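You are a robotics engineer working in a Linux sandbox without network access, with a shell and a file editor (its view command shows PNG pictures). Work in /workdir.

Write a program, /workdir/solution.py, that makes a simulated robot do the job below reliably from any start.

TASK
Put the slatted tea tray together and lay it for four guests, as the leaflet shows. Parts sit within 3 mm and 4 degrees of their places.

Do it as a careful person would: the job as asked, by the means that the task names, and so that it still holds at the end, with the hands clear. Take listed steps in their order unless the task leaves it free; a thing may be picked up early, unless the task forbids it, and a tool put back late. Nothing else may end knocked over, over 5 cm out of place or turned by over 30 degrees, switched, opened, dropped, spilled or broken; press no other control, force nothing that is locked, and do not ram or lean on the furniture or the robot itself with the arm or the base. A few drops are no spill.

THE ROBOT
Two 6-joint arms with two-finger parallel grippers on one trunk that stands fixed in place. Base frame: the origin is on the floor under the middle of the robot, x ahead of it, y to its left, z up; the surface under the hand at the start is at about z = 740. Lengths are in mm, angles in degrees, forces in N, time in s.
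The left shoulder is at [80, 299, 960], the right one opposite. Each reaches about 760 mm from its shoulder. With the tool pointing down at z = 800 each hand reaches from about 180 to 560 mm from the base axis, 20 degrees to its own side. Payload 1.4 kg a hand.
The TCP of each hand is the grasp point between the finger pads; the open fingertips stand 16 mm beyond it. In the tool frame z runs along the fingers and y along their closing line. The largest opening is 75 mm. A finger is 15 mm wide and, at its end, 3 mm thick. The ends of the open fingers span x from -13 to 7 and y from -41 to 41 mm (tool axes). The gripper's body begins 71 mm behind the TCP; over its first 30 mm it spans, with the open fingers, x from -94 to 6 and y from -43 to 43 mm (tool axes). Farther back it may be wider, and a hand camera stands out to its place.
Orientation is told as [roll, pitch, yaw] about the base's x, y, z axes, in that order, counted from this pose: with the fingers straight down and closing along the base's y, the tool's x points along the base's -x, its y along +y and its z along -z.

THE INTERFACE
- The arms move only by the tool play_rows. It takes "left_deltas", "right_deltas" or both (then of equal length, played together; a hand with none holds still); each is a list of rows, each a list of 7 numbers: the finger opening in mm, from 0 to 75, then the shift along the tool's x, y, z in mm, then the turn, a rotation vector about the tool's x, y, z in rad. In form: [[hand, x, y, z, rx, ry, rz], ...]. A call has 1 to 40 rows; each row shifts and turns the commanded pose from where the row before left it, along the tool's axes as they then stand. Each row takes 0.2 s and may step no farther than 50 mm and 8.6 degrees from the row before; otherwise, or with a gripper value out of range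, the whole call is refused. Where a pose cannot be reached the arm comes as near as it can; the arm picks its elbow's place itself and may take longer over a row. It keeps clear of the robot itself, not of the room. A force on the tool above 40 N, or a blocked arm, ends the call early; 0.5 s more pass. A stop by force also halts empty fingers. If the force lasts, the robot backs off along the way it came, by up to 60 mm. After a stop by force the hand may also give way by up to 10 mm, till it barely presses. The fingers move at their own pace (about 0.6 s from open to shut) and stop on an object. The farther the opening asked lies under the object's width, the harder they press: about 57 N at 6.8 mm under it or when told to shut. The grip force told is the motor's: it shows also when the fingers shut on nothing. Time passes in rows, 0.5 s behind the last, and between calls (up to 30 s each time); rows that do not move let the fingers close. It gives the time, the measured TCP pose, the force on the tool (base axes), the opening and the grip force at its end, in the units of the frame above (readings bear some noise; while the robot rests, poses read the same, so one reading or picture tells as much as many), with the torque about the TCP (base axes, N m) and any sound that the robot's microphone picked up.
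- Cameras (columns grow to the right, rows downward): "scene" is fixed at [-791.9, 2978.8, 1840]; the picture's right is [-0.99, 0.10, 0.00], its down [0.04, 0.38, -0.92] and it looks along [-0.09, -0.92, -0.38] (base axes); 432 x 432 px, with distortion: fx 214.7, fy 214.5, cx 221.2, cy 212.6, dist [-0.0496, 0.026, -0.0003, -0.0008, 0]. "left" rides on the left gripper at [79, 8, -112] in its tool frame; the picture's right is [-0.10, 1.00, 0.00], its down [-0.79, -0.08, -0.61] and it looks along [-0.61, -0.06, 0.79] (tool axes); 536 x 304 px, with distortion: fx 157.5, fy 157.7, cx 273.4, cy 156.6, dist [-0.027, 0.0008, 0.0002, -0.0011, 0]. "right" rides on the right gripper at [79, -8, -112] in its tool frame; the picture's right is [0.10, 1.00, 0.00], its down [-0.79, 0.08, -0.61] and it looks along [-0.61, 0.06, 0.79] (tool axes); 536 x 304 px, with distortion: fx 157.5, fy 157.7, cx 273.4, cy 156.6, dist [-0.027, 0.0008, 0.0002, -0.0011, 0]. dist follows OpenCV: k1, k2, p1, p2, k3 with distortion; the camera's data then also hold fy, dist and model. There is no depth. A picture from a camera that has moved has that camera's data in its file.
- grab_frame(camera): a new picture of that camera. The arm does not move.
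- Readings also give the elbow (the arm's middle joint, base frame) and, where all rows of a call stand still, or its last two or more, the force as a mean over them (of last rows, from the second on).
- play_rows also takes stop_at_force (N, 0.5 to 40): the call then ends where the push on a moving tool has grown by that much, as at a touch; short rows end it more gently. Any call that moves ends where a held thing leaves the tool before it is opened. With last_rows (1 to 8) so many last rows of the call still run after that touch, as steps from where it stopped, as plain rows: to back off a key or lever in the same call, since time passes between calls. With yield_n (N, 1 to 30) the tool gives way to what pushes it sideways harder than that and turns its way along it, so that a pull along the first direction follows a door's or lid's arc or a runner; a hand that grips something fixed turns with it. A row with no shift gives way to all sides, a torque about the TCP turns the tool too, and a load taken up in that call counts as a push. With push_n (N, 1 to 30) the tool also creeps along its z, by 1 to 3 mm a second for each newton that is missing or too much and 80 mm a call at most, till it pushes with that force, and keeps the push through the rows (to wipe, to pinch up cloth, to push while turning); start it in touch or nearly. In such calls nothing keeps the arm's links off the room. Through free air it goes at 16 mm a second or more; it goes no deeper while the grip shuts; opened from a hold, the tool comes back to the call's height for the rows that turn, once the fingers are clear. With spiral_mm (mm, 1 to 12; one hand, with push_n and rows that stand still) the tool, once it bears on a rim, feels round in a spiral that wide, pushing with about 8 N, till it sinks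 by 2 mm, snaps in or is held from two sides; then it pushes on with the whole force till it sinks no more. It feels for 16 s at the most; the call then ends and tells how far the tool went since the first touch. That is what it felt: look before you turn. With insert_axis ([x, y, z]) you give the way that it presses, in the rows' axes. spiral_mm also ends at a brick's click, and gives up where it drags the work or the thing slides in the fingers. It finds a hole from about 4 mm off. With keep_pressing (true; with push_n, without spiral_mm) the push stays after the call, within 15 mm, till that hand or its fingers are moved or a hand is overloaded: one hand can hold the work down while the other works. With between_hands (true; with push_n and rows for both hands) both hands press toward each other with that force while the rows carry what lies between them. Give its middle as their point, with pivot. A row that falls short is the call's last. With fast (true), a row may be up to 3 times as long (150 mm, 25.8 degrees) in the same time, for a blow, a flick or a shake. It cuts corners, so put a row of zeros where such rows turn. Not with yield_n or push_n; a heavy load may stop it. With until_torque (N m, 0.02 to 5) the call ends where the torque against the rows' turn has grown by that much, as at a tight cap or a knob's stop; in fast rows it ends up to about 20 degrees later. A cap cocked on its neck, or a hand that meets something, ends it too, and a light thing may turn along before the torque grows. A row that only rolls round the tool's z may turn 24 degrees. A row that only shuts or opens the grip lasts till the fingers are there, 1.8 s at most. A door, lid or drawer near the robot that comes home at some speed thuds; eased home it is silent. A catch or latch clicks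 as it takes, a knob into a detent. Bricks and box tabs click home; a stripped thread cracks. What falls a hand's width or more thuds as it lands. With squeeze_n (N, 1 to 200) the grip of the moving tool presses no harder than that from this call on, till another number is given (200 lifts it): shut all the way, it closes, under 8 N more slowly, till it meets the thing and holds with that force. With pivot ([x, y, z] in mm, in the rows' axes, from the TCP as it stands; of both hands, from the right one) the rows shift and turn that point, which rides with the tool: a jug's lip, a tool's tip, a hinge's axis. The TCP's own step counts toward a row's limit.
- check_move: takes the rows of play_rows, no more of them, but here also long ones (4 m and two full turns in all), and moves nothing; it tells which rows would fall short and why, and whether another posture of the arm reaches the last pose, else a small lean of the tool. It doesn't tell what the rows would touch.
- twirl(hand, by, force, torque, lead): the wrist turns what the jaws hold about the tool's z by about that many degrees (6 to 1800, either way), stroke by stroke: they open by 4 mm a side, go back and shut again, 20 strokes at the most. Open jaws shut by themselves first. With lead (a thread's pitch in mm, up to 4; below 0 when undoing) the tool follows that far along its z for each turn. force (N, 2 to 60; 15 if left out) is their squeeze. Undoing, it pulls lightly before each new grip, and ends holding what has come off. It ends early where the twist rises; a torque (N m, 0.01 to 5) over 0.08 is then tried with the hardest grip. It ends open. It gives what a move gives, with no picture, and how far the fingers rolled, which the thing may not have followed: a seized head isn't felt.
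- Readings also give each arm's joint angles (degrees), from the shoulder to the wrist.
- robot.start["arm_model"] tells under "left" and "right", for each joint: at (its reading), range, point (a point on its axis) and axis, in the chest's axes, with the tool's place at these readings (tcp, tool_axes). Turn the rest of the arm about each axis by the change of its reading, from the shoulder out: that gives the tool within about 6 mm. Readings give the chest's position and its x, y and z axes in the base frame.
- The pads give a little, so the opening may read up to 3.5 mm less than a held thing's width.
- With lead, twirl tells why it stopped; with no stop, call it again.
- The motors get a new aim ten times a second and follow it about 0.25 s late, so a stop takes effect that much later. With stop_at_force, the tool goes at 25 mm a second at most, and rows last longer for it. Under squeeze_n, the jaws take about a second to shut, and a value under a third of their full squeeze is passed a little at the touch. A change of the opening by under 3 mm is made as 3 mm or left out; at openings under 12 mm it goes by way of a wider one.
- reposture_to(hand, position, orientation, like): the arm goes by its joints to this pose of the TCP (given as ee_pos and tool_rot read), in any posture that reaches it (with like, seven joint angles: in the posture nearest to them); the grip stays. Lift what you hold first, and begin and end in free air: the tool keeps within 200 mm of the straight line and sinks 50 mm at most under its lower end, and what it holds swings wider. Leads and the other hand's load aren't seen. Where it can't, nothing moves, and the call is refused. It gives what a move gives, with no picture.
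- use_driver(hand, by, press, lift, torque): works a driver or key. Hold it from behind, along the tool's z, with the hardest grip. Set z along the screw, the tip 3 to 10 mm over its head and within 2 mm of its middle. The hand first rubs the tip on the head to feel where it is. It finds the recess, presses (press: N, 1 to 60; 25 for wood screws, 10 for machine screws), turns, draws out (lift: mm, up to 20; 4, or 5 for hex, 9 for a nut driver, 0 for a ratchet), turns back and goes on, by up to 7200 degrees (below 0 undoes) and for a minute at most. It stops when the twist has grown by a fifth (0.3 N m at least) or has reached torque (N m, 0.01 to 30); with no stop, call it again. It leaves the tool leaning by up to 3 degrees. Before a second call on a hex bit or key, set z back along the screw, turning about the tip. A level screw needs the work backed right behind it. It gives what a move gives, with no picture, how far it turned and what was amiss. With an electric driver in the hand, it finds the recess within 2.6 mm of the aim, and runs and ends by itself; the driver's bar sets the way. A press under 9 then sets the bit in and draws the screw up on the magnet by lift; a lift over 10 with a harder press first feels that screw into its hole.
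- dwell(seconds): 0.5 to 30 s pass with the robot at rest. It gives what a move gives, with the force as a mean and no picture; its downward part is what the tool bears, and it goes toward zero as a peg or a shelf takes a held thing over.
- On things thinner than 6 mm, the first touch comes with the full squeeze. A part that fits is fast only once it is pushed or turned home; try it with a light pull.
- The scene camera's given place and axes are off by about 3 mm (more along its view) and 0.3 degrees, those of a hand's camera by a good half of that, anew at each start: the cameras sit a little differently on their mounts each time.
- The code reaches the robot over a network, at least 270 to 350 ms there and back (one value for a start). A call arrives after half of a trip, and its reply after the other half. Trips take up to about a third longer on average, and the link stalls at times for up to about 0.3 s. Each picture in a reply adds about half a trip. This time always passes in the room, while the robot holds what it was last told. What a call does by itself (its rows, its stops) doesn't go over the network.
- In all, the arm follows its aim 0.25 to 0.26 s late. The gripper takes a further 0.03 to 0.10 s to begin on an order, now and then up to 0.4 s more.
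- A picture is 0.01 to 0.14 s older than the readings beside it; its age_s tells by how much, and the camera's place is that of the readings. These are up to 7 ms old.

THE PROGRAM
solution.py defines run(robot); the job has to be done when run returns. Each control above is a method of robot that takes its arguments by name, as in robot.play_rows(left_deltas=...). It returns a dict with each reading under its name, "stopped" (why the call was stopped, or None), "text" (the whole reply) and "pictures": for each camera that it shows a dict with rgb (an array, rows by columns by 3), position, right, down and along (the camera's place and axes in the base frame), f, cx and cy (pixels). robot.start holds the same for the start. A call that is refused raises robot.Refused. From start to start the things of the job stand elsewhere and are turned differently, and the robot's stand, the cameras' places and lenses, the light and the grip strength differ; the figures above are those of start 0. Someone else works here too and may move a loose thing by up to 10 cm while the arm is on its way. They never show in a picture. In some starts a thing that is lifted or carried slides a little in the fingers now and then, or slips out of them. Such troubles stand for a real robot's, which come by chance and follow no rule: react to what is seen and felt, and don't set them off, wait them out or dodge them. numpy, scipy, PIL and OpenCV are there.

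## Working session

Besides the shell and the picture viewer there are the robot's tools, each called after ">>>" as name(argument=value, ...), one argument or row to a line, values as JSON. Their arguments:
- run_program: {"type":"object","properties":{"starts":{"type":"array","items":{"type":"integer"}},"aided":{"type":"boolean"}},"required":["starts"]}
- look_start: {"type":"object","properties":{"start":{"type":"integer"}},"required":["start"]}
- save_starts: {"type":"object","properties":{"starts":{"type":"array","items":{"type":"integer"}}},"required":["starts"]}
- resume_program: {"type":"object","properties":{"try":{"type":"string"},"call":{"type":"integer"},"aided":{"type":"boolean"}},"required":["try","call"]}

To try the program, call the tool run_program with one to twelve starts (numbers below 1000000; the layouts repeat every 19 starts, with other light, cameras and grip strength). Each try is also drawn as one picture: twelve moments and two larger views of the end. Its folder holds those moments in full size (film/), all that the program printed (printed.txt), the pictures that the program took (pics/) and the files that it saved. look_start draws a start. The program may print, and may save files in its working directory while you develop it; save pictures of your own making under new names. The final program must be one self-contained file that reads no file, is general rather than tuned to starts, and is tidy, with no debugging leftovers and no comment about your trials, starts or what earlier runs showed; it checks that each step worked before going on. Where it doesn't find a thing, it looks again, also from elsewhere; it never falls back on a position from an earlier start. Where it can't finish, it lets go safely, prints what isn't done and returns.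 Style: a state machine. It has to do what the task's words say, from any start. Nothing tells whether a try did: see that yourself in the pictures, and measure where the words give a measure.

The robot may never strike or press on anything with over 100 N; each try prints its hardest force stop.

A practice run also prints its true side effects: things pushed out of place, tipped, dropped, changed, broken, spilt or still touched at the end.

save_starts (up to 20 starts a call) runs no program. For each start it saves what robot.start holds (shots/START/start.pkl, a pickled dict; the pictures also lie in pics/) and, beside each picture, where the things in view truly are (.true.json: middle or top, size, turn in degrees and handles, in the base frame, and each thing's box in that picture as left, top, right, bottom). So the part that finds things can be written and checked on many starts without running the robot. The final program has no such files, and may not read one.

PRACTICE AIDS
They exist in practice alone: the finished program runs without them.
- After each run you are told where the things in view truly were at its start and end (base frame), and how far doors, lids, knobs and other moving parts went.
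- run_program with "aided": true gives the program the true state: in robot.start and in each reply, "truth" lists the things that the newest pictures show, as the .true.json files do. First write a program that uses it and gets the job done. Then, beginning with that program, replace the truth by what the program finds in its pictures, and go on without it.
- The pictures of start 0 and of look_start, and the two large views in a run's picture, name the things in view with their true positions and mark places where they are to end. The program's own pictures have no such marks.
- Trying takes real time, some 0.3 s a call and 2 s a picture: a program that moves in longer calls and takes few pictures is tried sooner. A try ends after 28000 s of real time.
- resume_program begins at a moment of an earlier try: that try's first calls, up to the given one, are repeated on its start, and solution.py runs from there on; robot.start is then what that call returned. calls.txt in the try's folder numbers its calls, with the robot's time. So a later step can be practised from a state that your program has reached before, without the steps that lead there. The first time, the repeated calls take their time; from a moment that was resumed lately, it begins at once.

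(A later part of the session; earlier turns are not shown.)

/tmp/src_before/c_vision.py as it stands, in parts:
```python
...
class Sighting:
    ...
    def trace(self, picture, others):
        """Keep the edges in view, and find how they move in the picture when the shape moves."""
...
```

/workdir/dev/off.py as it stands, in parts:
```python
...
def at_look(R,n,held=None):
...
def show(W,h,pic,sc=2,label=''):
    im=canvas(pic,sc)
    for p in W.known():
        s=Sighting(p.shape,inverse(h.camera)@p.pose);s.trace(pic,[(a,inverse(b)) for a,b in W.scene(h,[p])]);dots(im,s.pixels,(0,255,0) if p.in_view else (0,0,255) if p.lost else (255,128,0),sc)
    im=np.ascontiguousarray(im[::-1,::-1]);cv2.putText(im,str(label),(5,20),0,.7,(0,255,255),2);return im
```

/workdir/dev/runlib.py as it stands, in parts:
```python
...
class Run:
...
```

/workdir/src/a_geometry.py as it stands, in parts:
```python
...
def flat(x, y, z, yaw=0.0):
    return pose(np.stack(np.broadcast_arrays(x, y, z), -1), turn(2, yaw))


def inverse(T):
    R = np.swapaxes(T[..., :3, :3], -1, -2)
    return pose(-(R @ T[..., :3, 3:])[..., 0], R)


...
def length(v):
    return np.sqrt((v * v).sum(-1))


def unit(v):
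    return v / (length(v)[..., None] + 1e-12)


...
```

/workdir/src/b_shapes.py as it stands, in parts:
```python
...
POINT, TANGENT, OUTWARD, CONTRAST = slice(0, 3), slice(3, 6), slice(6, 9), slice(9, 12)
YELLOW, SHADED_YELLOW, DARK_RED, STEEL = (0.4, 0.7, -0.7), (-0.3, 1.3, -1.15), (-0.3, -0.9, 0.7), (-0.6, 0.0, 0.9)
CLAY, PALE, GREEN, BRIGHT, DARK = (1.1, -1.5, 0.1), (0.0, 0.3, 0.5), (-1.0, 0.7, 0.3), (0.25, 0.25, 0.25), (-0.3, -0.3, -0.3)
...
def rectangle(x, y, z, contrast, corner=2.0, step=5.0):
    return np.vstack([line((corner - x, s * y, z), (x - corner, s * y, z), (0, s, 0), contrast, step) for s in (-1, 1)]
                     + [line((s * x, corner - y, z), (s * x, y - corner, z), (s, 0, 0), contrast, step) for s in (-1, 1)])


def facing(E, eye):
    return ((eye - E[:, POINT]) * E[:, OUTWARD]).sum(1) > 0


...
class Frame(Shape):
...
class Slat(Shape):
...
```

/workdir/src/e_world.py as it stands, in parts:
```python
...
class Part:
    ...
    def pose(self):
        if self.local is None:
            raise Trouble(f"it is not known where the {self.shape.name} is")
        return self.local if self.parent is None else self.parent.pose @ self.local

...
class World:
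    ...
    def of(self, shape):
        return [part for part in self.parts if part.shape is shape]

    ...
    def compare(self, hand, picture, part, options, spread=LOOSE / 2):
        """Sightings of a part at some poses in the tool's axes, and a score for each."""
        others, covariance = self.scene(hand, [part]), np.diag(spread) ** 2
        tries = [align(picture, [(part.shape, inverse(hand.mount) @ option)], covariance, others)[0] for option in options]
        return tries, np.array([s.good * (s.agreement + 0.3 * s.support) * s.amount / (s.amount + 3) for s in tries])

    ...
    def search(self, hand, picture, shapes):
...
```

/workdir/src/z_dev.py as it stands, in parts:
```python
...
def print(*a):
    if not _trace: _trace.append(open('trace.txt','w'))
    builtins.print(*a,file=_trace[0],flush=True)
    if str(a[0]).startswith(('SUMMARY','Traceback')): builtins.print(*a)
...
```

```bash
cd /workdir/dev; sed -n 18,40p off.py; cat cut.py; python3 - <<'E'
from off import *
R=Run('028_start117')
ims=[]
for n in (117,133,468,480):
    W,h,pic=at_look(R,n);ims.append(show(W,h,pic,2,n))
cv2.imwrite('/workdir/v/a.png',np.vstack([np.hstack([i[:,180:900] for i in ims[:2]]),np.hstack([i[:,180:900] for i in ims[2:]])]))
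E
```

```text
        s=Sighting(p.shape,inverse(h.camera)@p.pose);s.trace(pic,[(a,inverse(b)) for a,b in W.scene(h,[p])]);dots(im,s.pixels,(0,255,0) if p.in_view else (0,0,255) if p.lost else (255,128,0),sc)
    im=np.ascontiguousarray(im[::-1,::-1]);cv2.putText(im,str(label),(5,20),0,.7,(0,255,255),2);return im
from runlib import *
# cut.py RUN:x,y,z:n,n,... : crops round a point (nearest look at or after n)
def cut(R,n,P,w=140,h=105,sc=3,mark=True):
    n=min(k for k in R.looks if k>=n);p=R.pic(n);c=p.project(apply(inverse(R.looks[n]['cam']),np.array([P],float)))[0];x,y=np.clip(c-(w/2,h/2),0,p.size-(w,h)).astype(int)
    im=R.draw(n,sc,(x,y,x+w,y+h),mark);cv2.putText(im,str(n),(5,20),0,.7,(0,255,255),2);return im
if __name__=='__main__':
    ims=[]
    for a in sys.argv[1:]:
        run,P,ns=a.split(':');R=Run(run);ims+=[cut(R,int(n),eval(P)) for n in ns.split(',')]
    sheet(ims,min(4,len(ims)))
```

View /workdir/v/a.png

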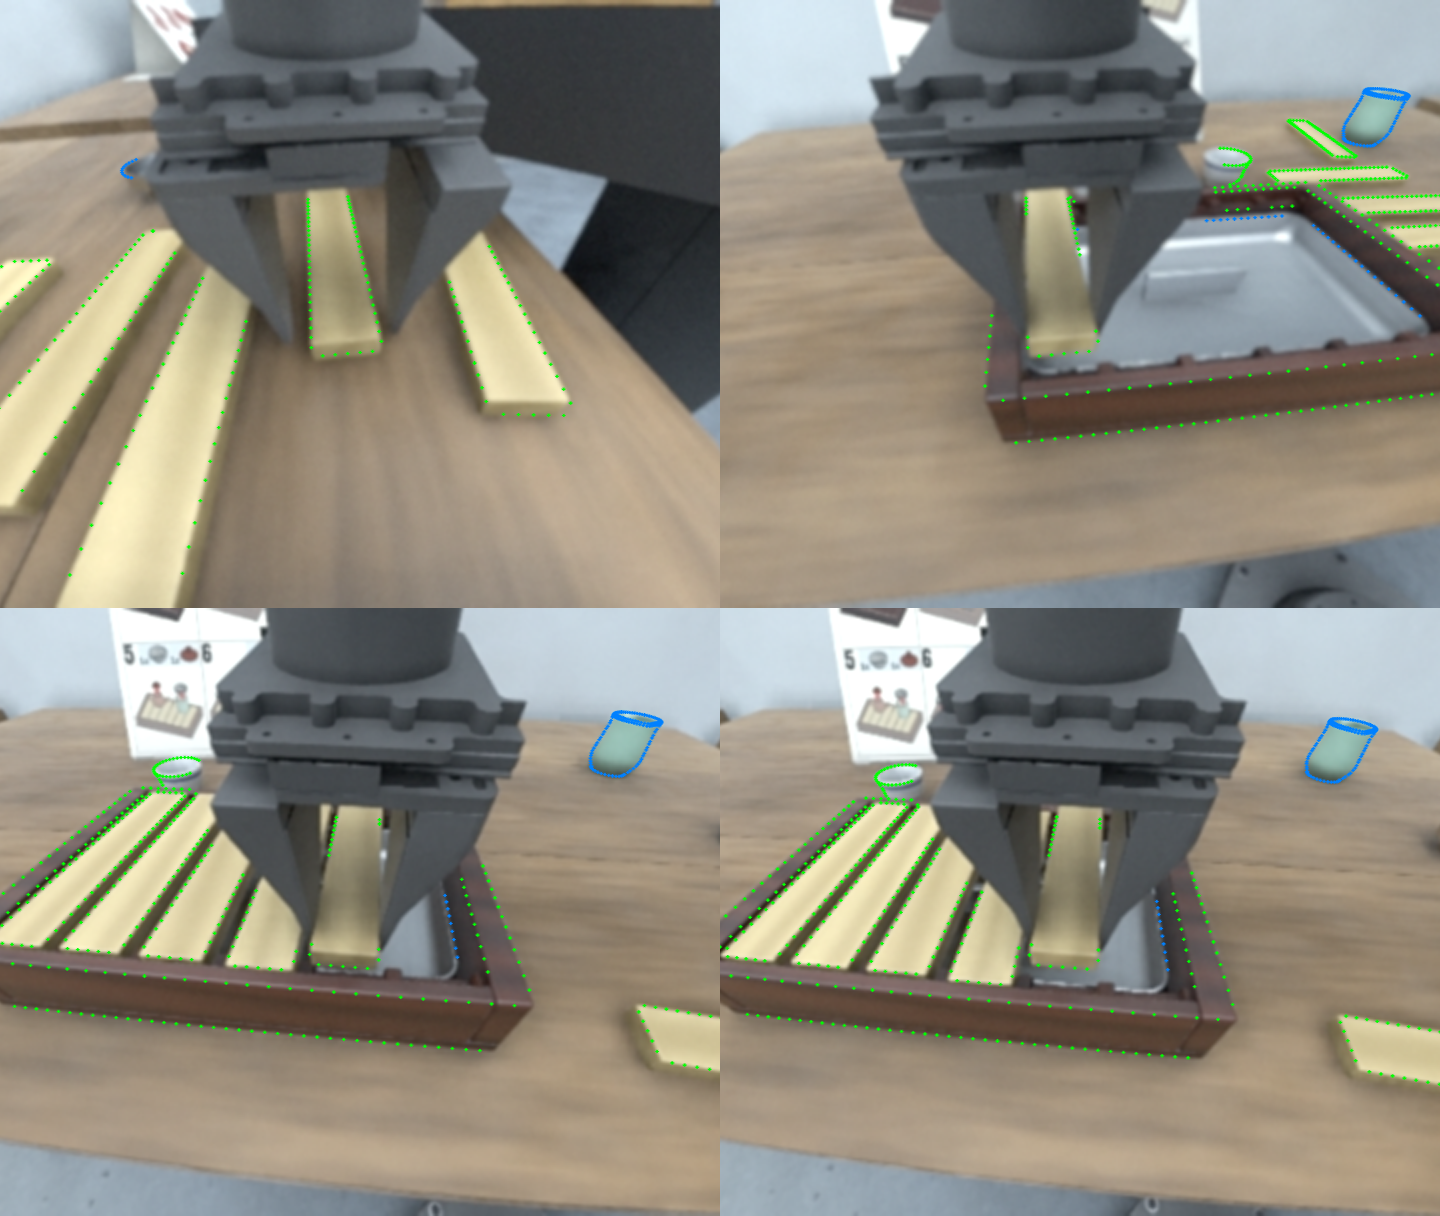

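```bash
cd /workdir; grep -n "class Slat" -A22 src/b_shapes.py; grep -n "^SLAT\|^FRAME\|^PAN" src/b_shapes.py; sed -n '/^class Sighting/,$p' src/c_vision.py
```

```text
163:class Slat(Shape):
164-    name, half, height, waist, period, contrast, count, covers = "slat", (15, 79), 12, 11, 180, YELLOW, 6, Frame
165-    rests, most_lean = (0, 90), 110
166-
167-    def distance(self, P):
168-        return box_distance(P, (0, 0, self.height / 2), (*self.half, self.height / 2))
169-
170-    def outline(self, eye, up):
171-        """The border round the faces that are turned up, since only these stand out from the table."""
172-        half, normals = np.array([14.85, 78.9, 6]), np.vstack([np.eye(3), -np.eye(3)])
173-        lit = (normals @ up > 0.13) & (normals @ (eye - self.middle) > np.tile(half, 2)) | (normals @ up == np.abs(up).max())
174-        sides = [(self.middle + (a + b) * half, np.cross(a, b) * (half - 2), b) for a, b in product(normals[lit], normals[~lit])]
175-        E = np.vstack([line(at - along, at + along, outward, self.contrast, 5.5) for at, along, outward in sides if along.any()])
176-        shaded = E[(E[:, POINT][:, 1] * np.sign(eye[1]) < -78) & (length(eye) < 220)]
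177-        shaded[:, CONTRAST] = SHADED_YELLOW
178-        return np.vstack([E, shaded])
179-
180-
181-class Teapot(Shape):
182-    name, half, height, waist, period, contrast = "teapot", (59, 29), 57, 27, 360, CLAY
183-    body = Lathe((17, 0), (24, 6), (27.7, 13), (28.8, 20), (28, 30), (23.7, 43), (19.8, 53), (19.5, 57))
184-    spout = resample([(25.8, 0, 22), (36, 0, 25), (43.1, 0, 33.9), (47.3, 0, 45.4), (54.2, 0, 54.6)], 3.5)
185-    handle = resample([(-22.7, 0, 42.8), (-34, 0, 47.5), (-46, 0, 45.7), (-52, 0, 35), (-48.5, 0, 25), (-40.2, 0, 17.6),
class Sighting:
    """A shape at a pose in the camera's axes, and how well the picture bears it out."""

    def __init__(self, shape, seen):
        self.shape, self.seen, self.fitted = shape, seen, seen
        self.eye = inverse(seen)[:3, 3]

    def trace(self, picture, others):
        """Keep the edges in view, and find how they move in the picture when the shape moves."""
        E = self.shape.outline(self.eye, picture.up @ self.seen[:3, :3])
        Q = apply(self.seen, E[:, POINT])
        keep = picture.shows(Q)
        if not isinstance(self.shape, Gripper):
            keep &= ~hidden(self.shape, E[:, POINT], self.eye, -0.7)
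        for shape, back in others:
            if keep.any():
                keep[keep] = ~hidden(shape, apply(back, Q[keep]), back[:3, 3], 1.5)
            if isinstance(self.shape, shape.covers):
                keep &= shape.distance(apply(back, Q)) > 3.5
            if self.shape is LID and shape is TEAPOT:
                backed = shape.backs(E, back[:3, 3], back @ self.seen) & (E[:, CONTRAST] == CLAY).all(1)
                E[backed, POINT] -= 0.7 * E[backed, OUTWARD]
                E[backed, CONTRAST] = PALE
        self.share = keep.mean()
        self.edges = E = E[keep]
        Q = apply(self.seen, E[:, POINT])
        self.pixels = picture.project(Q)
        slope = np.stack([picture.project(Q + 0.01 * axis) - self.pixels for axis in self.seen[:3, :3].T], -1) * 100
        along, outward = (slope @ E[:, TANGENT, None])[..., 0], (slope @ E[:, OUTWARD, None])[..., 0]
        self.normals = unit(along[:, ::-1] * (1, -1))
        self.normals *= np.where((self.normals * outward).sum(1) < 0, -1, 1)[:, None]
        self.border = (E[:, CONTRAST] == self.shape.contrast).all(1)
        against_wall = (unit(Q) @ picture.up > -0.3) & picture.lookup(picture.pale, self.pixels + 5 * self.normals)
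        E[self.border & against_wall, CONTRAST] = DARK
        self.flow = np.concatenate([slope, np.radians(np.cross(E[:, None, POINT], slope))], -1)
        self.jacobian = (self.normals[:, None] @ self.flow)[:, 0]
        self.weight = np.minimum(1, 1.3 * length(along))

    def judge(self, picture, offset, weight, found):
        """Sum the edges up into what they say about the pose, and into the share that agrees in the worst direction."""
        J = self.jacobian
        self.information, self.pull = J.T @ (J * weight[:, None]), J.T @ (weight * offset)
        self.amount = self.weight.sum()
        planar = J[:, [0, 1, 5]] * (1, 1, 60 / max(self.shape.half)) if hasattr(self.shape, "half") else J[:, :3]
        whole, agreeing = (planar.T @ (planar * w[:, None]) + 0.3 * np.eye(3) for w in (self.weight, self.weight * found))
        self.support = np.linalg.eigvals(np.linalg.solve(whole, agreeing)).real.min()
        self.agreement = (self.weight * found).sum() / (self.amount + 1e-6)
        colour = picture.colours[COLOUR[self.shape.contrast]]
        inside, outside = (picture.lookup(colour, (self.pixels + d * self.normals)[self.border]) for d in (-2.5, 3))
        self.inside, self.outside = (a.sum() / (len(a) + 1e-6) for a in (inside, outside))
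        self.hollow = (self.shape is LID and LID.opens_to(self.eye)
                       and np.median(picture.lookup(picture.light, picture.project(apply(self.seen, LID.dome)))) < 0.33)

    def overlaps(self, other):
        """Whether both take the same patch of the picture for their own."""
        ours, theirs = (cv2.convexHull(s.pixels.astype(np.float32)) for s in (self, other))
        areas = sorted(map(cv2.contourArea, (ours, theirs)))
        return cv2.intersectConvexConvex(ours, theirs)[0] > 0.45 * areas[1]

    @property
    def good(self):
        return self.amount > 6 and self.support > 0.33 and self.agreement > 0.5 and not self.hollow


def pieces(mask):
    """The patches in a mask, both whole and cut apart at their necks."""
    found = []
    for size, least in ((1, 25), (7, 8), (13, 3), (21, 3)):
        disc = cv2.getStructuringElement(cv2.MORPH_ELLIPSE, (size, size))
        _, labels, stats, middles = cv2.connectedComponentsWithStats(cv2.erode(mask, disc))
        for label in np.flatnonzero(stats[1:, cv2.CC_STAT_AREA] > least) + 1:
            if all(length(middles[label] - middle) > 6 for middle in found):
                found.append(middles[label])
                yield cv2.dilate((labels == label).astype(np.uint8), disc)


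def rough_alignment(picture, sightings, covariance):
    """The likely motion that best lays the outlines round patches of their own colour."""
    root = np.linalg.cholesky(covariance + 1e-6 * np.eye(len(covariance)))
    rng, probes = np.random.default_rng(0), []
    stride = 1 + sum(len(s.pixels) for s in sightings) // 250
    for i, s in enumerate(sightings):
        image = cv2.blur(picture.colours[COLOUR[s.shape.contrast]].astype(np.float32), (5, 5))
        probes.append((image, s.pixels[::stride], s.normals[::stride], s.flow[::stride] @ root[6 * i:6 * i + 6]))
    flow = np.vstack([p[3].reshape(-1, len(root)) for p in probes])
    axes = np.linalg.svd(flow, full_matrices=False)[2][:6].T
    best = np.zeros((1, axes.shape[1]))
    for count, spread in ((1500, 1.0), (600, 0.3), (400, 0.12)):
        tries = np.vstack([best, best[rng.integers(len(best), size=count)] + spread * rng.normal(size=(count, best.shape[1]))])
        score = -0.6 * (tries ** 2).sum(1)
        for image, pixels, normals, flow in probes:
            moved = pixels + np.moveaxis(flow @ axes @ tries.T, -1, 0)
            score += (picture.lookup(image, moved - 2.5 * normals) - picture.lookup(image, moved + 2.5 * normals)).sum(1)
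        best = tries[np.argsort(-score)[:12]]
    return root @ axes @ best[0]


def align(picture, guesses, covariance, others=()):
    """Fit outlines to a picture. Guesses and others are (shape, pose in the camera's axes); others only hide things."""
    n = len(guesses)
    x = np.zeros(6 * n)

    def traced():
        sightings = [Sighting(shape, seen @ nudge(x[6 * i:6 * i + 6])) for i, (shape, seen) in enumerate(guesses)]
        backs = [(s.shape, inverse(s.seen)) for s in sightings] + [(shape, inverse(seen)) for shape, seen in others]
        for i, s in enumerate(sightings):
            s.trace(picture, backs[:i] + backs[i + 1:])
        return sightings, np.concatenate([np.full(len(s.pixels), i) for i, s in enumerate(sightings)])

    sightings, owner = traced()
    if len(owner) < 6:
        for s in sightings:
            s.judge(picture, *np.zeros((3, len(s.pixels))))
        return sightings
    blocks = covariance.reshape(n, 6, n, 6)[np.arange(n), :, np.arange(n)]
    doubt = np.concatenate([np.sqrt(((s.jacobian @ b) * s.jacobian).sum(1)) for s, b in zip(sightings, blocks)])
    if np.median(doubt) > 3:
        x = rough_alignment(picture, sightings, covariance)
        sightings, owner = traced()
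    for stage, width in enumerate((np.clip(np.percentile(doubt, 90), 1.5, 3.5), 1.2)):
        if stage:
            sightings, owner = traced()
        if not len(owner):
            break
        J, pixels, normals, density = (np.concatenate([getattr(s, a) for s in sightings])
                                       for a in ("jacobian", "pixels", "normals", "weight"))
        contrast = np.vstack([s.edges[:, CONTRAST] for s in sightings])
        places, heights = picture.steps(pixels, normals, contrast, round(2.5 * width))
        trust = (heights / (heights + 5)) ** 2 * np.sqrt(heights / (heights.max(1, keepdims=True) + 1e-6))
        full = np.zeros((len(J), n, 6))
        full[np.arange(len(J)), owner] = J
        full, start = full.reshape(len(J), -1), x.copy()
        for blur in np.geomspace(width, 0.7, 9):
            miss = places - (full @ (x - start))[:, None]
            likely = trust / (1 + (miss / blur) ** 2 / 3) ** 3
            offset = (likely * places).sum(1) / (likely.sum(1) + 1e-9)
            weight = density * likely.sum(1) / (likely.sum(1) + 0.15) / blur ** 2
            information = full.T @ (full * weight[:, None])
            x = covariance @ np.linalg.solve(np.eye(6 * n) + information @ covariance,
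                                             full.T @ (weight * offset) + information @ start)
    for i, s in enumerate(sightings):
        if not len(owner):
            s.judge(picture, *np.zeros((3, 0)))
            continue
        own = owner == i
        found = ((np.abs(miss[own]) < 0.8 + 0.4 * length(J[own, :3])[:, None]) & (heights[own] > 3)).any(1)
        s.judge(picture, offset[own], weight[own], found)
        s.fitted = s.seen @ nudge((x - start)[6 * i:6 * i + 6])
    return sightings
```

```bash
cd /workdir; sed -n '1,/^class Sighting/p' src/c_vision.py; sed -n '/^class Shape/,/^class Round/p' src/b_shapes.py | head -150; grep -n "^class\|^[A-Z].* = " src/b_shapes.py
```

```text
# ------------------------------------------------------------------------------------------------------------ vision

WOOD = np.array([128.0, 112.0, 92.0], np.float32)


def chroma(rgb):
    """Redness (against green) and coolness (blue against red) of each pixel."""
    r, g, b = np.moveaxis(np.log(rgb), -1, 0)
    return r - g + 0.85 * (b - g), b - r


class Picture:
    """A hand camera's picture, with its colours balanced on the table's wood and the gripper masked out."""

    def __init__(self, shot, wood):
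        self.focal, self.middle = np.array([shot["f"], shot["fy"]]), np.array([shot["cx"], shot["cy"]])
        self.distortion = np.array(shot["dist"], float)
        self.up = np.array([shot[axis][2] for axis in ("right", "down", "along")])
        rgb = shot["rgb"].astype(np.float32)
        self.size = np.array(rgb.shape[1::-1])
        soft = cv2.GaussianBlur(rgb, (0, 0), 1.0) + 2
        redness, coolness = chroma(soft)
        brown = (np.abs(redness + 0.025) < 0.07) & (np.abs(coolness + 0.4) < 0.27)
        self.wood = np.median(soft[brown], 0) if brown.sum() > 1500 else wood
        self.rgb = cv2.GaussianBlur(rgb, (0, 0), 0.6) * (WOOD / self.wood)
        redness, coolness = chroma(soft / self.wood)
        self.light = soft[..., 1] / self.wood[1]
        self.colours = {"red": (redness > 0.09) & (coolness < 0.45),
                        "yellow": (redness < -0.07) & (coolness < 0.2) & (self.light > 0.9),
                        "green": (redness < -0.15) & (coolness > 0.22),
                        "grey": (np.abs(redness) < 0.09) & (coolness > 0.25),
                        "wood": (np.abs(redness) < 0.06) & (np.abs(coolness) < 0.2) & (self.light > 0.45)}
        self.pale = self.colours["grey"] & (self.light > 1.2)
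        self.blind, self.opening, self.mount = np.zeros(rgb.shape[:2], np.uint8), 0.0, np.eye(4)

    def project(self, Q):
        xy = Q[..., :2] / np.maximum(Q[..., 2:], 1.0)
        k1, k2, p1, p2, k3 = self.distortion
        x, y = xy[..., 0], xy[..., 1]
        r2 = np.minimum(x * x + y * y, 8)
        bend = np.stack([2 * p1 * x * y + p2 * (r2 + 2 * x * x), p1 * (r2 + 2 * y * y) + 2 * p2 * x * y], -1)
        return (xy * (1 + r2 * (k1 + r2 * (k2 + r2 * k3)))[..., None] + bend) * self.focal + self.middle

    def rays(self, pixels):
        rays = np.c_[(pixels - self.middle) / self.focal, np.ones(len(pixels))] * 100
        for _ in range(6):
            rays[:, :2] += (pixels - self.project(rays)) / self.focal * 100
        return unit(rays)

    def paint(self, image, Q, value):
        """Fill the convex hull of points, given in the camera's axes."""
        Q = Q[Q[:, 2] > 10]
        if len(Q) > 2:
            corners = np.clip(self.project(Q), -3000, 3000).round().astype(np.int32)
            cv2.fillConvexPoly(image, cv2.convexHull(corners), value)

    def mask(self, gripper, opening, mount):
        self.opening, self.mount = opening, mount
        for solid in gripper.solids(opening)[:4]:
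            for a, b in zip(solid, solid[1:]):
                self.paint(self.blind, apply(inverse(mount), np.vstack([a, b])), 1)
        self.blind = cv2.dilate(self.blind, np.ones((7, 7), np.uint8))

    def lookup(self, image, pixels):
        at = np.clip(pixels.round(), 0, self.size - 1).astype(int)
        return image[at[..., 1], at[..., 0]]

    def shows(self, Q):
        pixels = self.project(Q)
        inside = (Q[:, 2] > 20) & (pixels > 3).all(1) & (pixels < self.size - 4).all(1)
        x, y, z = apply(self.mount, Q).T
        between_fingers = (np.abs(y) < self.opening / 2 - 1) & (self.opening > 25) & (x > -35) & (z > -45) & (z < 5)
        in_front = (x > 8) & (z < 10) | between_fingers
        return inside & (in_front | (self.lookup(self.blind, pixels) == 0))

    def steps(self, pixels, normals, contrast, reach):
        """The three likeliest colour steps along each normal: their offsets and their heights."""
        offsets = np.arange(-reach - 1, reach + 1.01, 0.5)
        across = pixels[:, None] + offsets[:, None] * normals[:, None]
        along = normals[:, None, ::-1] * (1, -1)
        colours = sum(cv2.remap(self.rgb, (across + k * along).astype(np.float32), None, cv2.INTER_CUBIC,
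                                borderMode=cv2.BORDER_REPLICATE) for k in (-1, 0, 1)) / 3
        profile = (colours * contrast[:, None]).sum(2)
        fall = profile[:, :-2] - profile[:, 2:]
        before, here, after = fall[:, :-2], fall[:, 1:-1], fall[:, 2:]
        height = np.where((here >= before) & (here > after) & (here > 2.5), here, 0)
        place = offsets[2:-2] + 0.25 * (before - after) / np.minimum(before - 2 * here + after, -1e-6)
        best = np.argsort(-np.sqrt(height) / (1 + (offsets[2:-2] / reach) ** 2), axis=1)[:, :3]
        return np.take_along_axis(place * (height > 0), best, 1), np.take_along_axis(height, best, 1)


class Sighting:
class Shape:
    """A kind of part, standing on z = 0. Its period is the turn after which it looks the same (0: any turn), its waist
    the height of the middle of what one sees of it, its skin a grid of points on its upper side and its surface a cloud
    all round it. Its rests are the leans at which it lies still. In its place it may cover the rim of another kind."""
    count, period, covers, rests, most_lean = 1, 0, (), (0,), 180

    def __init__(self):
        x, y = (np.linspace(-h, h, int(h / 0.75) + 1) for h in self.half)
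        skin = np.stack(np.meshgrid(x, y, self.height + 1.0), -1).reshape(-1, 3)
        falling = np.arange(len(skin))
        while len(falling):
            gap = self.distance(skin[falling])
            falling = falling[(gap > 0.3) & (skin[falling, 2] > 0)]
            skin[falling, 2] -= np.maximum(0.25, 0.8 * self.distance(skin[falling]))
        self.skin = skin[skin[:, 2] > 0]
        self.middle = np.array([0, 0, self.height / 2])
        self.wobble = 57 / np.array([max(self.half[1], self.height / 2), max(self.half[0], self.height / 2), max(self.half)])
        rng = np.random.default_rng(0)
        cloud = self.middle + rng.uniform(-1, 1, (50000, 3)) * (*self.half, self.height / 2)
        self.surface = cloud[np.abs(self.distance(cloud) + 0.5) < 0.7][:4000]
        self.extremes = np.unique(self.surface[(self.surface @ rng.normal(size=(3, 150))).argmax(0)], axis=0)

    def backs(self, E, eye, T=np.eye(4)):
        """Which edges the eye sees in front of this shape; T leads from their axes to the shape's."""
        points = apply(T, E[:, POINT] + E[:, OUTWARD])[:, None]
        return self.distance(points + unit(points - eye) * np.arange(5.0, 60, 5)[:, None]).min(1, initial=1.0) < 0

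    def rim(self, curve, thickness, eye):
        E = outer_edge(curve, thickness, eye, self.contrast)
        own = self.backs(E, eye)
        E[own, POINT] -= 0.35 * E[own, OUTWARD]
        E[own, CONTRAST] = BRIGHT
        return E[~own | self.opens_to(eye)]

    def opens_to(self, eye):
        return eye[2] - self.height > 0.15 * length(eye)

    def flanks(self, E, eye):
        return E[~self.backs(E, eye)]


class Frame(Shape):
    name, half, height, waist, period, contrast = "frame", (136, 88), 48, 24, 180, DARK_RED
    inner, ledge, ledge_top, floor = (120.3, 80.4), 69.5, 36.0, 7.8

    def __init__(self):
        super().__init__()
        ledges = [line((x - 14, s * self.ledge, self.ledge_top), (x + 14, s * self.ledge, self.ledge_top), (0, s, 0), BRIGHT, 9)
                  for x in range(-100, 101, 40) for s in (-1, 1)]
        inner = np.vstack([rectangle(*self.inner, self.height - 0.4, BRIGHT, 4, 7), *ledges])
        inner[:, OUTWARD] *= -1
        self.brinks = np.vstack([inner, rectangle(135.8, 88.2, self.height - 0.4, BRIGHT, 4, 9)])

    def distance(self, P):
        block = box_distance(P, (0, 0, self.height / 2), (*self.half, self.height / 2))
        well = box_distance(P, (0, 0, self.floor + 500), (self.inner[0], self.ledge, 500))
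        pockets = box_distance(P, (0, 0, self.ledge_top + 500), (*self.inner, 500))
        return np.maximum(block, -np.minimum(well, pockets))

    def outline(self, eye, up):
        """The border against the table, and the edges at which a light top meets a dark wall."""
        top, foot = (rectangle(135.6, 88.1, z, self.contrast, 4, 7) for z in (self.height - 0.4, 0.4))
        brinks = self.brinks[(unit(eye - self.brinks[:, POINT]) * self.brinks[:, OUTWARD]).sum(1) > 0.15]
        return np.vstack([top[~facing(top, eye)], foot[facing(foot, eye)], brinks])


class Pan(Shape):
    name, half, height, waist, period, contrast = "drip pan", (117, 67), 25, 20, 180, STEEL
    wall, fin, most_lean = 22.5, (29.0, 3.0), 35

    def distance(self, P):
        walls = box_distance(P[..., :2], 0, self.half) + 0.3 * (self.wall - P[..., 2])
        shell = np.maximum(np.maximum(walls, np.abs(P[..., 2] - self.wall / 2) - self.wall / 2), np.minimum(-walls, P[..., 2]) - 2)
        return np.minimum(shell, box_distance(P, (0, 0, self.height / 2), (*self.fin, self.height / 2)))

    def outline(self, eye, up):
        return rectangle(*self.half, self.wall, self.contrast, 14, 6)


class Slat(Shape):
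    name, half, height, waist, period, contrast, count, covers = "slat", (15, 79), 12, 11, 180, YELLOW, 6, Frame
    rests, most_lean = (0, 90), 110

    def distance(self, P):
        return box_distance(P, (0, 0, self.height / 2), (*self.half, self.height / 2))

    def outline(self, eye, up):
        """The border round the faces that are turned up, since only these stand out from the table."""
        half, normals = np.array([14.85, 78.9, 6]), np.vstack([np.eye(3), -np.eye(3)])
        lit = (normals @ up > 0.13) & (normals @ (eye - self.middle) > np.tile(half, 2)) | (normals @ up == np.abs(up).max())
        sides = [(self.middle + (a + b) * half, np.cross(a, b) * (half - 2), b) for a, b in product(normals[lit], normals[~lit])]
        E = np.vstack([line(at - along, at + along, outward, self.contrast, 5.5) for at, along, outward in sides if along.any()])
        shaded = E[(E[:, POINT][:, 1] * np.sign(eye[1]) < -78) & (length(eye) < 220)]
        shaded[:, CONTRAST] = SHADED_YELLOW
        return np.vstack([E, shaded])


class Teapot(Shape):
    name, half, height, waist, period, contrast = "teapot", (59, 29), 57, 27, 360, CLAY
    body = Lathe((17, 0), (24, 6), (27.7, 13), (28.8, 20), (28, 30), (23.7, 43), (19.8, 53), (19.5, 57))
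    spout = resample([(25.8, 0, 22), (36, 0, 25), (43.1, 0, 33.9), (47.3, 0, 45.4), (54.2, 0, 54.6)], 3.5)
    handle = resample([(-22.7, 0, 42.8), (-34, 0, 47.5), (-46, 0, 45.7), (-52, 0, 35), (-48.5, 0, 25), (-40.2, 0, 17.6),
                       (-27.5, 0, 15)], 3.5)
    bars = ((spout, np.linspace(6.5, 3.2, len(spout[0]))), (handle, np.full(len(handle[0]), 3.2)))
    mouth, rests = loop(17.9, 56.4, 28), (0, 72, 94, 110, 180)

    def distance(self, P):
        d = self.body.distance(P)
        for (points, _), thickness in self.bars:
            d = np.minimum(d, (length(P[..., None, :] - points[::2]) - thickness[::2]).min(-1))
        return d

    def outline(self, eye, up):
        bars = [tube(curve, thickness, eye, side, CLAY) for curve, thickness in self.bars for side in (-1, 1)]
        border = self.flanks(np.vstack([self.body.outline(eye, CLAY), outer_edge(self.mouth, 1.3, eye, CLAY), *bars]), eye)
        return np.vstack([border, tube(self.mouth, 1.3, eye, -1, (0.7, 0, 0))]) if self.opens_to(eye) else border


class Pitcher(Shape):
    name, half, height, waist, period, contrast = "pitcher", (32, 28), 66, 36, 360, GREEN
    body = Lathe((19, 0), (22.4, 6), (26.6, 14), (28.1, 22), (26.9, 34), (25.5, 48), (24.6, 57), (25.5, 66))
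    mouth, rests = loop(lambda angle: 24.3 + 6.1 * np.exp(-(angle / 17) ** 2), 66.3, 56), (0, 94, 180)

    def distance(self, P):
        return np.minimum(self.body.distance(P), length(P - (27, 0, 62)) - 4)

    def outline(self, eye, up):
        inner = tube(self.mouth, 1.5, eye, -1, BRIGHT)
        return np.vstack([self.flanks(self.body.outline(eye, GREEN), eye), self.rim(self.mouth, 1.2, eye),
                          inner[(inner[:, POINT][:, :2] @ unit(eye[:2]) > -5) & self.opens_to(eye)]])


class Sieve(Shape):
    name, half, height, waist, contrast, covers, plug = "sieve", (29, 29), 26, 25, STEEL, Pitcher, 14
    body = Lathe((16, 0), (19, 13.5), (27.5, 14.5), (29, 26))
    mouth, rests = loop(28.6, 26.3, 44), (0, 50, 180)

    def distance(self, P):
        return self.body.distance(P)

    def outline(self, eye, up):
        mouth = outer_edge(self.mouth, 0.7, eye, STEEL)
        return mouth if eye[2] > 0 else self.flanks(np.vstack([mouth, self.body.outline(eye, STEEL)]), eye)


class Lid(Shape):
    name, half, height, waist, contrast, covers, plug = "lid", (21, 21), 29, 11, CLAY, Teapot, 8
    body = Lathe((15.5, 0), (15.5, 8), (21, 8.2), (21, 10.5), (5, 17), (4.5, 18), (6, 21), (6, 26), (4, 29))
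    brim, dome, rests = loop(19.9, 8.8, 36), loop(12, 14, 12)[0], (0, 130)

5:POINT, TANGENT, OUTWARD, CONTRAST = slice(0, 3), slice(3, 6), slice(6, 9), slice(9, 12)
6:YELLOW, SHADED_YELLOW, DARK_RED, STEEL = (0.4, 0.7, -0.7), (-0.3, 1.3, -1.15), (-0.3, -0.9, 0.7), (-0.6, 0.0, 0.9)
7:CLAY, PALE, GREEN, BRIGHT, DARK = (1.1, -1.5, 0.1), (0.0, 0.3, 0.5), (-1.0, 0.7, 0.3), (0.25, 0.25, 0.25), (-0.3, -0.3, -0.3)
8:COLOUR = {YELLOW: "yellow", DARK_RED: "red", STEEL: "grey", CLAY: "red", GREEN: "green", DARK: "grey"}
54:class Lathe:
84:class Shape:
125:class Frame(Shape):
150:class Pan(Shape):
163:class Slat(Shape):
181:class Teapot(Shape):
202:class Pitcher(Shape):
216:class Sieve(Shape):
229:class Lid(Shape):
247:class Cup(Shape):
259:SHAPES = FRAME, PAN, SLAT, TEAPOT, PITCHER, SIEVE, LID, CUP = (
263:class Gripper:
305:GRIPPER_EDGES = (
```

```bash
cd /workdir; cat > dev/slaterr.py <<'E'
import re,glob,sys,numpy as np
out=[]
for d in sorted(sum((glob.glob(f'/workdir/runs/{p}*') for p in sys.argv[1:]),[])):
    goal=state=None;row=[]
    for l in open(d+'/trace.txt'):
        m=re.match(r' *(\d+)s (\w+) (.*)',l)
        if m:
            state=m[2]
            if state=='reach': goal=m[3].split(' left')[0].split(' right')[0];first=True
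            if state=='feel_in' and row: row[-1]+='f'
            continue
        m=re.search(r'(\d+) [lr] see.*est \[([^]]*)\].*TRUE \[([^]]*)\]',l)
        if m and state=='set_down' and goal.startswith('slat') and first:
            e,t=(np.array(m[i].split(),float) for i in(2,3));first=False;dy=t[1]-e[1];row.append(f'{dy:.0f}'+(f'@{m[1]}' if abs(dy)>2.5 else ''))
    print(d[-12:],*row)
E
python3 dev/slaterr.py 026 027 028
```

```text
s/026_start0 0 0f 0 0fff 0 1
/026_start10 0 0f 1f 1f 1f -0fffff
/026_start12 0 0 0 -0 0 0
/026_start15 0f 0 -0f 0 3@252f 1
/026_start16 0f 0 0f 0 -0 -0
/026_start18 -0 0 -0 -0f -0ffff
s/026_start5 0f -0f -0 -1f 0 -0
s/026_start6 1 0f -0 1 0 0
s/026_start7 0 0 -0 0 1ff 2f
s/026_start9 -0f 1 -0ff 0 -1fff 11@390 0
027_start100 0 1 1ff 1 0f 0
027_start101 0 0 -0 1 0 0ff
027_start102 0 -0 0 -0 0 0
027_start103 0 -0f 0 1 0 1f
027_start104 -0f -0f -0f -0 0f 1
027_start105 1 -0 0 0 0 0
027_start106 0 0ff 0f 0 1 5@342f
027_start107 0 -0 0 0 2fff 0f
027_start108 0 -0ff 1 1 0 -0f
027_start109 0 0 0f 0f -0f 1
027_start110 -0f 0 0 0ff 1 0f
027_start111 -0 0 0f 0 1 0
028_start112 -0 0ff 0 0 -0 0
028_start113 0f -0ff -0 -0 0f -0
028_start114 -0f -0ff -0f 1 1f -0
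028_start115 1 0 0f 1 1 1
028_start116 -0f -0f 0 0 0 -0f
028_start117 7@124f 2f 1 4@340ff -0ff 6@466ff -0 -0ff
028_start118 0 1f -1 1f -0f 0
028_start123 0 0f 1 1f 1f 0
028_start125 0f 0 1 1 1 1
028_start127 -0f 1 0f 1 1 0
028_start144 -0f 0 0 -0f 1 4@274f
028_start146 0 -0f 0 0f -0f 0
```

```bash
cd /workdir/dev; cat > t6.py <<'E'
from off import *
import re
old=Slat.outline
def variant(c):
    def outline(self,eye,up):
        E=old(self,eye,up)
        if c is not None:
            ray=eye-E[:,POINT];E[(ray*E[:,OUTWARD]).sum(1)*np.abs(E[:,OUTWARD][:,1])>length(ray)**2/750,CONTRAST]=c
        return E
    return outline
def firsts(run):
    goal=state=None
    for l in open(f'/workdir/runs/{run}/trace.txt'):
        m=re.match(r' *(\d+)s (\w+) (.*)',l)
        if m:
            state=m[2]
            if state=='reach': goal=m[3].split(' left')[0].split(' right')[0];first=True
            continue
        m=re.search(r'(\d+) [lr] see.*est \[([^]]*)\].*TRUE \[([^]]*)\]',l)
        if m and state=='set_down' and goal.startswith('slat') and first:
            e,t=(np.array(m[i].split(),float) for i in(2,3));first=False;yield int(m[1]),t[1]-e[1]
np.set_printoptions(linewidth=220,suppress=True,precision=0)
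for run in sys.argv[1:]:
    R=Run(run)
    for n,dy in firsts(run):
        W,h,pic=at_look(R,n,SLAT);p=[p for p in W.of(SLAT) if p.parent is h][0];eye=(inverse(p.pose)@h.camera)[:3,3]
        if abs(eye[1])<95: continue
        sg=np.sign(p.pose[:3,1]@W.frame.pose[:3,1]);res=[]
        for c in (None,BRIGHT,(0.35,0.45,-0.15)):
            Slat.outline=variant(c);row=[]
            for d in (-6,-3,0,3,6):
                T=p.local@flat(0,sg*(dy+d),0)
                for _ in range(2):
                    (s,),_=W.compare(h,pic,p,[T],np.array([.5,3,.5,.5,.5,.5]));T=h.mount@s.fitted
                row.append(sg*(inverse(p.local)@T)[1,3]-dy)
            res.append(np.array(row))
        print(run[-8:],n,f'{dy:.0f}',eye,*res)
E
python3 t6.py 028_start117 028_start144 027_start106 026_start9 027_start107 028_start115 028_start118 028_start123 027_start101
```

```text
start117 124 7 [  4. 155. 118.] [-7. -7. -0. -0. -0.] [-8. -1. -0. -0. -0.] [-7. -1. -0. -0. -0.]
start117 187 2 [  5. 116. 100.] [-6. -2. -2. -2. -2.] [-6. -2. -2. -2. -2.] [-6. -2. -2. -2. -2.]
start117 263 1 [  6. 115.  96.] [-5. -2. -2. -2. -2.] [-5. -2. -2. -2. -2.] [-5. -2. -2. -2. -2.]
start117 340 4 [  6. 100. 117.] [-6. -6. -6. -4. -4.] [-6. -4. -4. -4. -4.] [-6. -4. -4. -4. -4.]
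start117 466 6 [   5. -153.  124.] [-6. -5.  1.  2.  2.] [-6. -5.  1.  2.  2.] [-6. -5.  1.  2.  2.]
start144 274 4 [ -6.  99. 112.] [-6. -5. -5. -5. -5.] [-4. -4. -4. -4. -4.] [-6. -4. -4. -4. -4.]
start106 342 5 [ -6. 101. 115.] [-5. -5. -5. -5. -2.] [-5. -5. -5. -5. -2.] [-5. -5. -5. -5. -2.]
6_start9 390 11 [ -10. -177.   86.] [-11. -10.  -4.  -0.   0.] [-11.  -1.  -0.  -0.   0.] [-11. -10.  -0.  -0.   0.]
start107 194 2 [  5. 105. 128.] [-2. -2. -2. -0.  0.] [0. 0. 0. 0. 0.] [-2. -2.  0.  0.  0.]
start118 200 1 [ -8. -97. 115.] [-2. -2. -1. -1. -1.] [-2. -2. -0. -0. -0.] [-2. -2. -0. -0. -0.]
start101 221 0 [ -7. -99. 113.] [-2. -2. -0. -0.  8.] [-2. -2. -0. -0.  8.] [-2. -2. -0. -0.  8.]
```

```bash
cd /workdir/dev; python3 - <<'E'
from off import *
ims=[]
for run,n in (('028_start117',340),('028_start144',274),('027_start106',342),('028_start117',187)):
    R=Run(run);W,h,pic=at_look(R,n);ims.append(show(W,h,pic,3,n)[250:912,450:1150])
cv2.imwrite('/workdir/v/a.png',np.vstack([np.hstack(ims[:2]),np.hstack(ims[2:])]))
E
```

```text
(no output)
```

View /workdir/v/a.png

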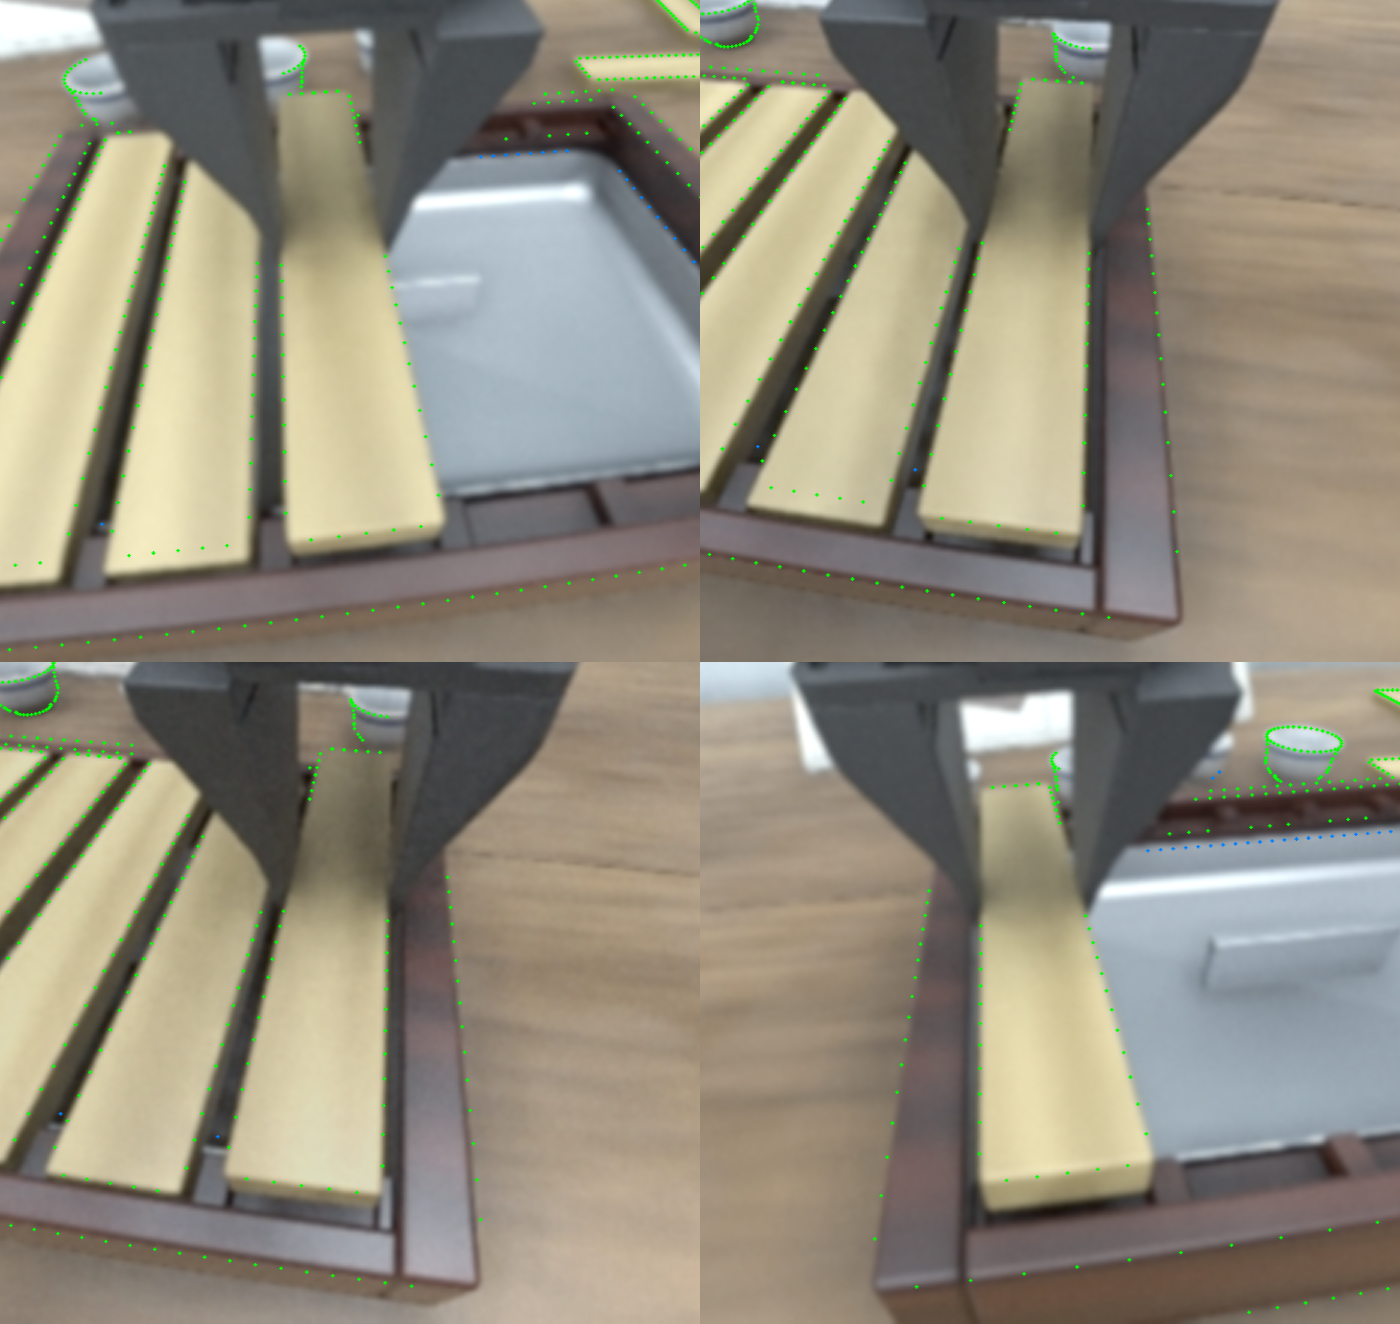

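```bash
cd /workdir/dev; sed -n 9,53p ../src/b_shapes.py; cat > t7.py <<'E'
from off import *
import re,glob
def variant(low,c,high):
    def outline(self,eye,up):
        top,foot=(rectangle(135.6,88.1,z,self.contrast,4,7) for z in (self.height-0.4,0.4))
        slant=lambda E:(unit(eye-E[:,POINT])*E[:,OUTWARD]).sum(1)
        brinks=self.brinks[slant(self.brinks)>0.15].copy()
        outer=(np.abs(brinks[:,1])>88)|(np.abs(brinks[:,0])>135.5)
        if high is not None: brinks[outer,CONTRAST]=high
        graze=top[facing(top,eye)&(slant(top)<=0.15)].copy()
        if c is None: graze=graze[:0]
        else: graze[:,CONTRAST]=c
        return np.vstack([top[~facing(top,eye)],foot[facing(foot,eye)&(slant(top)>low)],brinks,graze])
    return outline
V=[(0,None,None),(0.2,None,None),(0.2,DARK_RED,None),(0.2,STEEL,None),(0.2,STEEL,STEEL),(0.3,STEEL,STEEL),(0.2,(-0.3,0.1,0.8),(-0.3,0.1,0.8))]
def looks(run):
    goal=state=None
    for l in open(f'/workdir/runs/{run}/trace.txt'):
        m=re.match(r' *(\d+)s (\w+) (.*)',l)
        if m:
            state=m[2]
            if state=='reach': goal=m[3].split(' left')[0].split(' right')[0];k=0
            continue
        m=re.search(r'(\d+) [lr] see.*est \[([^]]*)\].*TRUE \[([^]]*)\]',l)
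        if m and state=='set_down' and goal.startswith('slat'):
            e,t=(np.array(m[i].split(),float) for i in(2,3));k+=1
            if k in(1,3) and abs(t[2]-e[2])<2: yield int(m[1]),t[1]-e[1]
out=[]
for d in sorted(glob.glob('/workdir/runs/02[78]*')):
    run=d.split('/')[-1];R=Run(run)
    for n,dy in looks(run):
        W,h,pic=at_look(R,n,SLAT);f=W.frame;eye=(inverse(f.pose)@h.camera)[:3,3];s=(abs(eye[1])-88)/(eye[2]-48)
        if s<-0.05: continue
        true=inverse(h.pose)@f.pose@flat(0,-dy,0);row=[]
        for v in V:
            Frame.outline=variant(*v);r=[]
            for dd in (-2,2):
                (g,),_=W.compare(h,pic,f,[true@flat(0,dd,0)],np.array([1.5,2,1,.3,.3,.3]));r.append((inverse(true)@h.mount@g.fitted)[1,3]*np.sign(eye[1]))
            row.append(r)
        out.append((s,row))
pickle.dump(out,open('/tmp/t7.pkl','wb'))
S=np.array([s for s,_ in out]);A=np.array([r for _,r in out]);np.set_printoptions(linewidth=200,precision=2,suppress=True)
for a,b in((-1,0.0),(0,0.07),(0.07,0.15),(0.15,0.3),(0.3,9)):
    m=(S>a)&(S<=b)
    if m.any(): print(a,b,m.sum(),'mean',A[m].mean((0,2)),'rms',np.sqrt((A[m]**2).mean((0,2))),'>2.2',(np.abs(A[m])>2.2).sum((0,2)))
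E
time python3 t7.py
```

```text
def edges(points, tangents, outward, contrast):
    return np.hstack(np.broadcast_arrays(points, tangents, np.array(outward, float), np.array(contrast, float)))


def line(a, b, outward, contrast, step=5.0):
    return edges(*resample([a, b], step), outward, contrast)


def rectangle(x, y, z, contrast, corner=2.0, step=5.0):
    return np.vstack([line((corner - x, s * y, z), (x - corner, s * y, z), (0, s, 0), contrast, step) for s in (-1, 1)]
                     + [line((s * x, corner - y, z), (s * x, y - corner, z), (s, 0, 0), contrast, step) for s in (-1, 1)])


def facing(E, eye):
    return ((eye - E[:, POINT]) * E[:, OUTWARD]).sum(1) > 0


def loop(radius, z, n=40):
    """Points and tangents round the z axis; the radius is a number or a function of the angle."""
    def at(angle):
        r = radius(wrap(angle)) if callable(radius) else radius
        return np.c_[r * np.cos(np.radians(angle)), r * np.sin(np.radians(angle)), np.full(n, z)]
    angle = np.arange(n) * 360.0 / n
    return at(angle), unit(at(angle + 1) - at(angle - 1))


def tube(curve, thickness, eye, side, contrast):
    """One side of the outline of a round bar that follows a curve; on a loop, side 1 is the outer one."""
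    points, tangents = curve
    outward = side * unit(np.cross(tangents, eye - points))
    return edges(points + outward * np.reshape(thickness, (-1, 1)), tangents, outward, contrast)


def outer_edge(ring, thickness, eye, contrast):
    """The outer side of a level loop, seen from above or from below."""
    return tube(ring, thickness, eye, 1 if eye[2] > ring[0][0, 2] else -1, contrast)


def box_distance(P, middle, half):
    d = np.abs(P - middle) - half
    return length(np.maximum(d, 0)) + np.minimum(d.max(-1), 0)


-1 0.0 57 mean [-0.43 -0.43 -0.43 -0.43 -0.43 -0.43 -0.43] rms [0.52 0.52 0.52 0.52 0.52 0.52 0.52] >2.2 [0 0 0 0 0 0 0]
0.07 0.15 26 mean [-1.84 -0.03 -0.24 -1.31 -1.31 -1.31 -1.34] rms [2.63 0.73 0.66 1.47 1.47 1.47 1.5 ] >2.2 [21  2  0  4  4  4  4]
0.15 0.3 3 mean [-1.97 -1.47 -1.89 -1.86 -1.85 -1.66 -1.88] rms [2.05 1.92 1.97 1.93 1.92 1.75 1.95] >2.2 [2 2 2 2 2 1 2]
0.3 9 7 mean [-2.92 -2.91 -2.91 -2.91 -2.91 -2.98 -2.91] rms [3.83 3.83 3.83 3.83 3.84 3.88 3.83] >2.2 [5 5 5 5 5 5 5]
real	0m30.159s
user	0m33.871s
sys	0m1.020s
```

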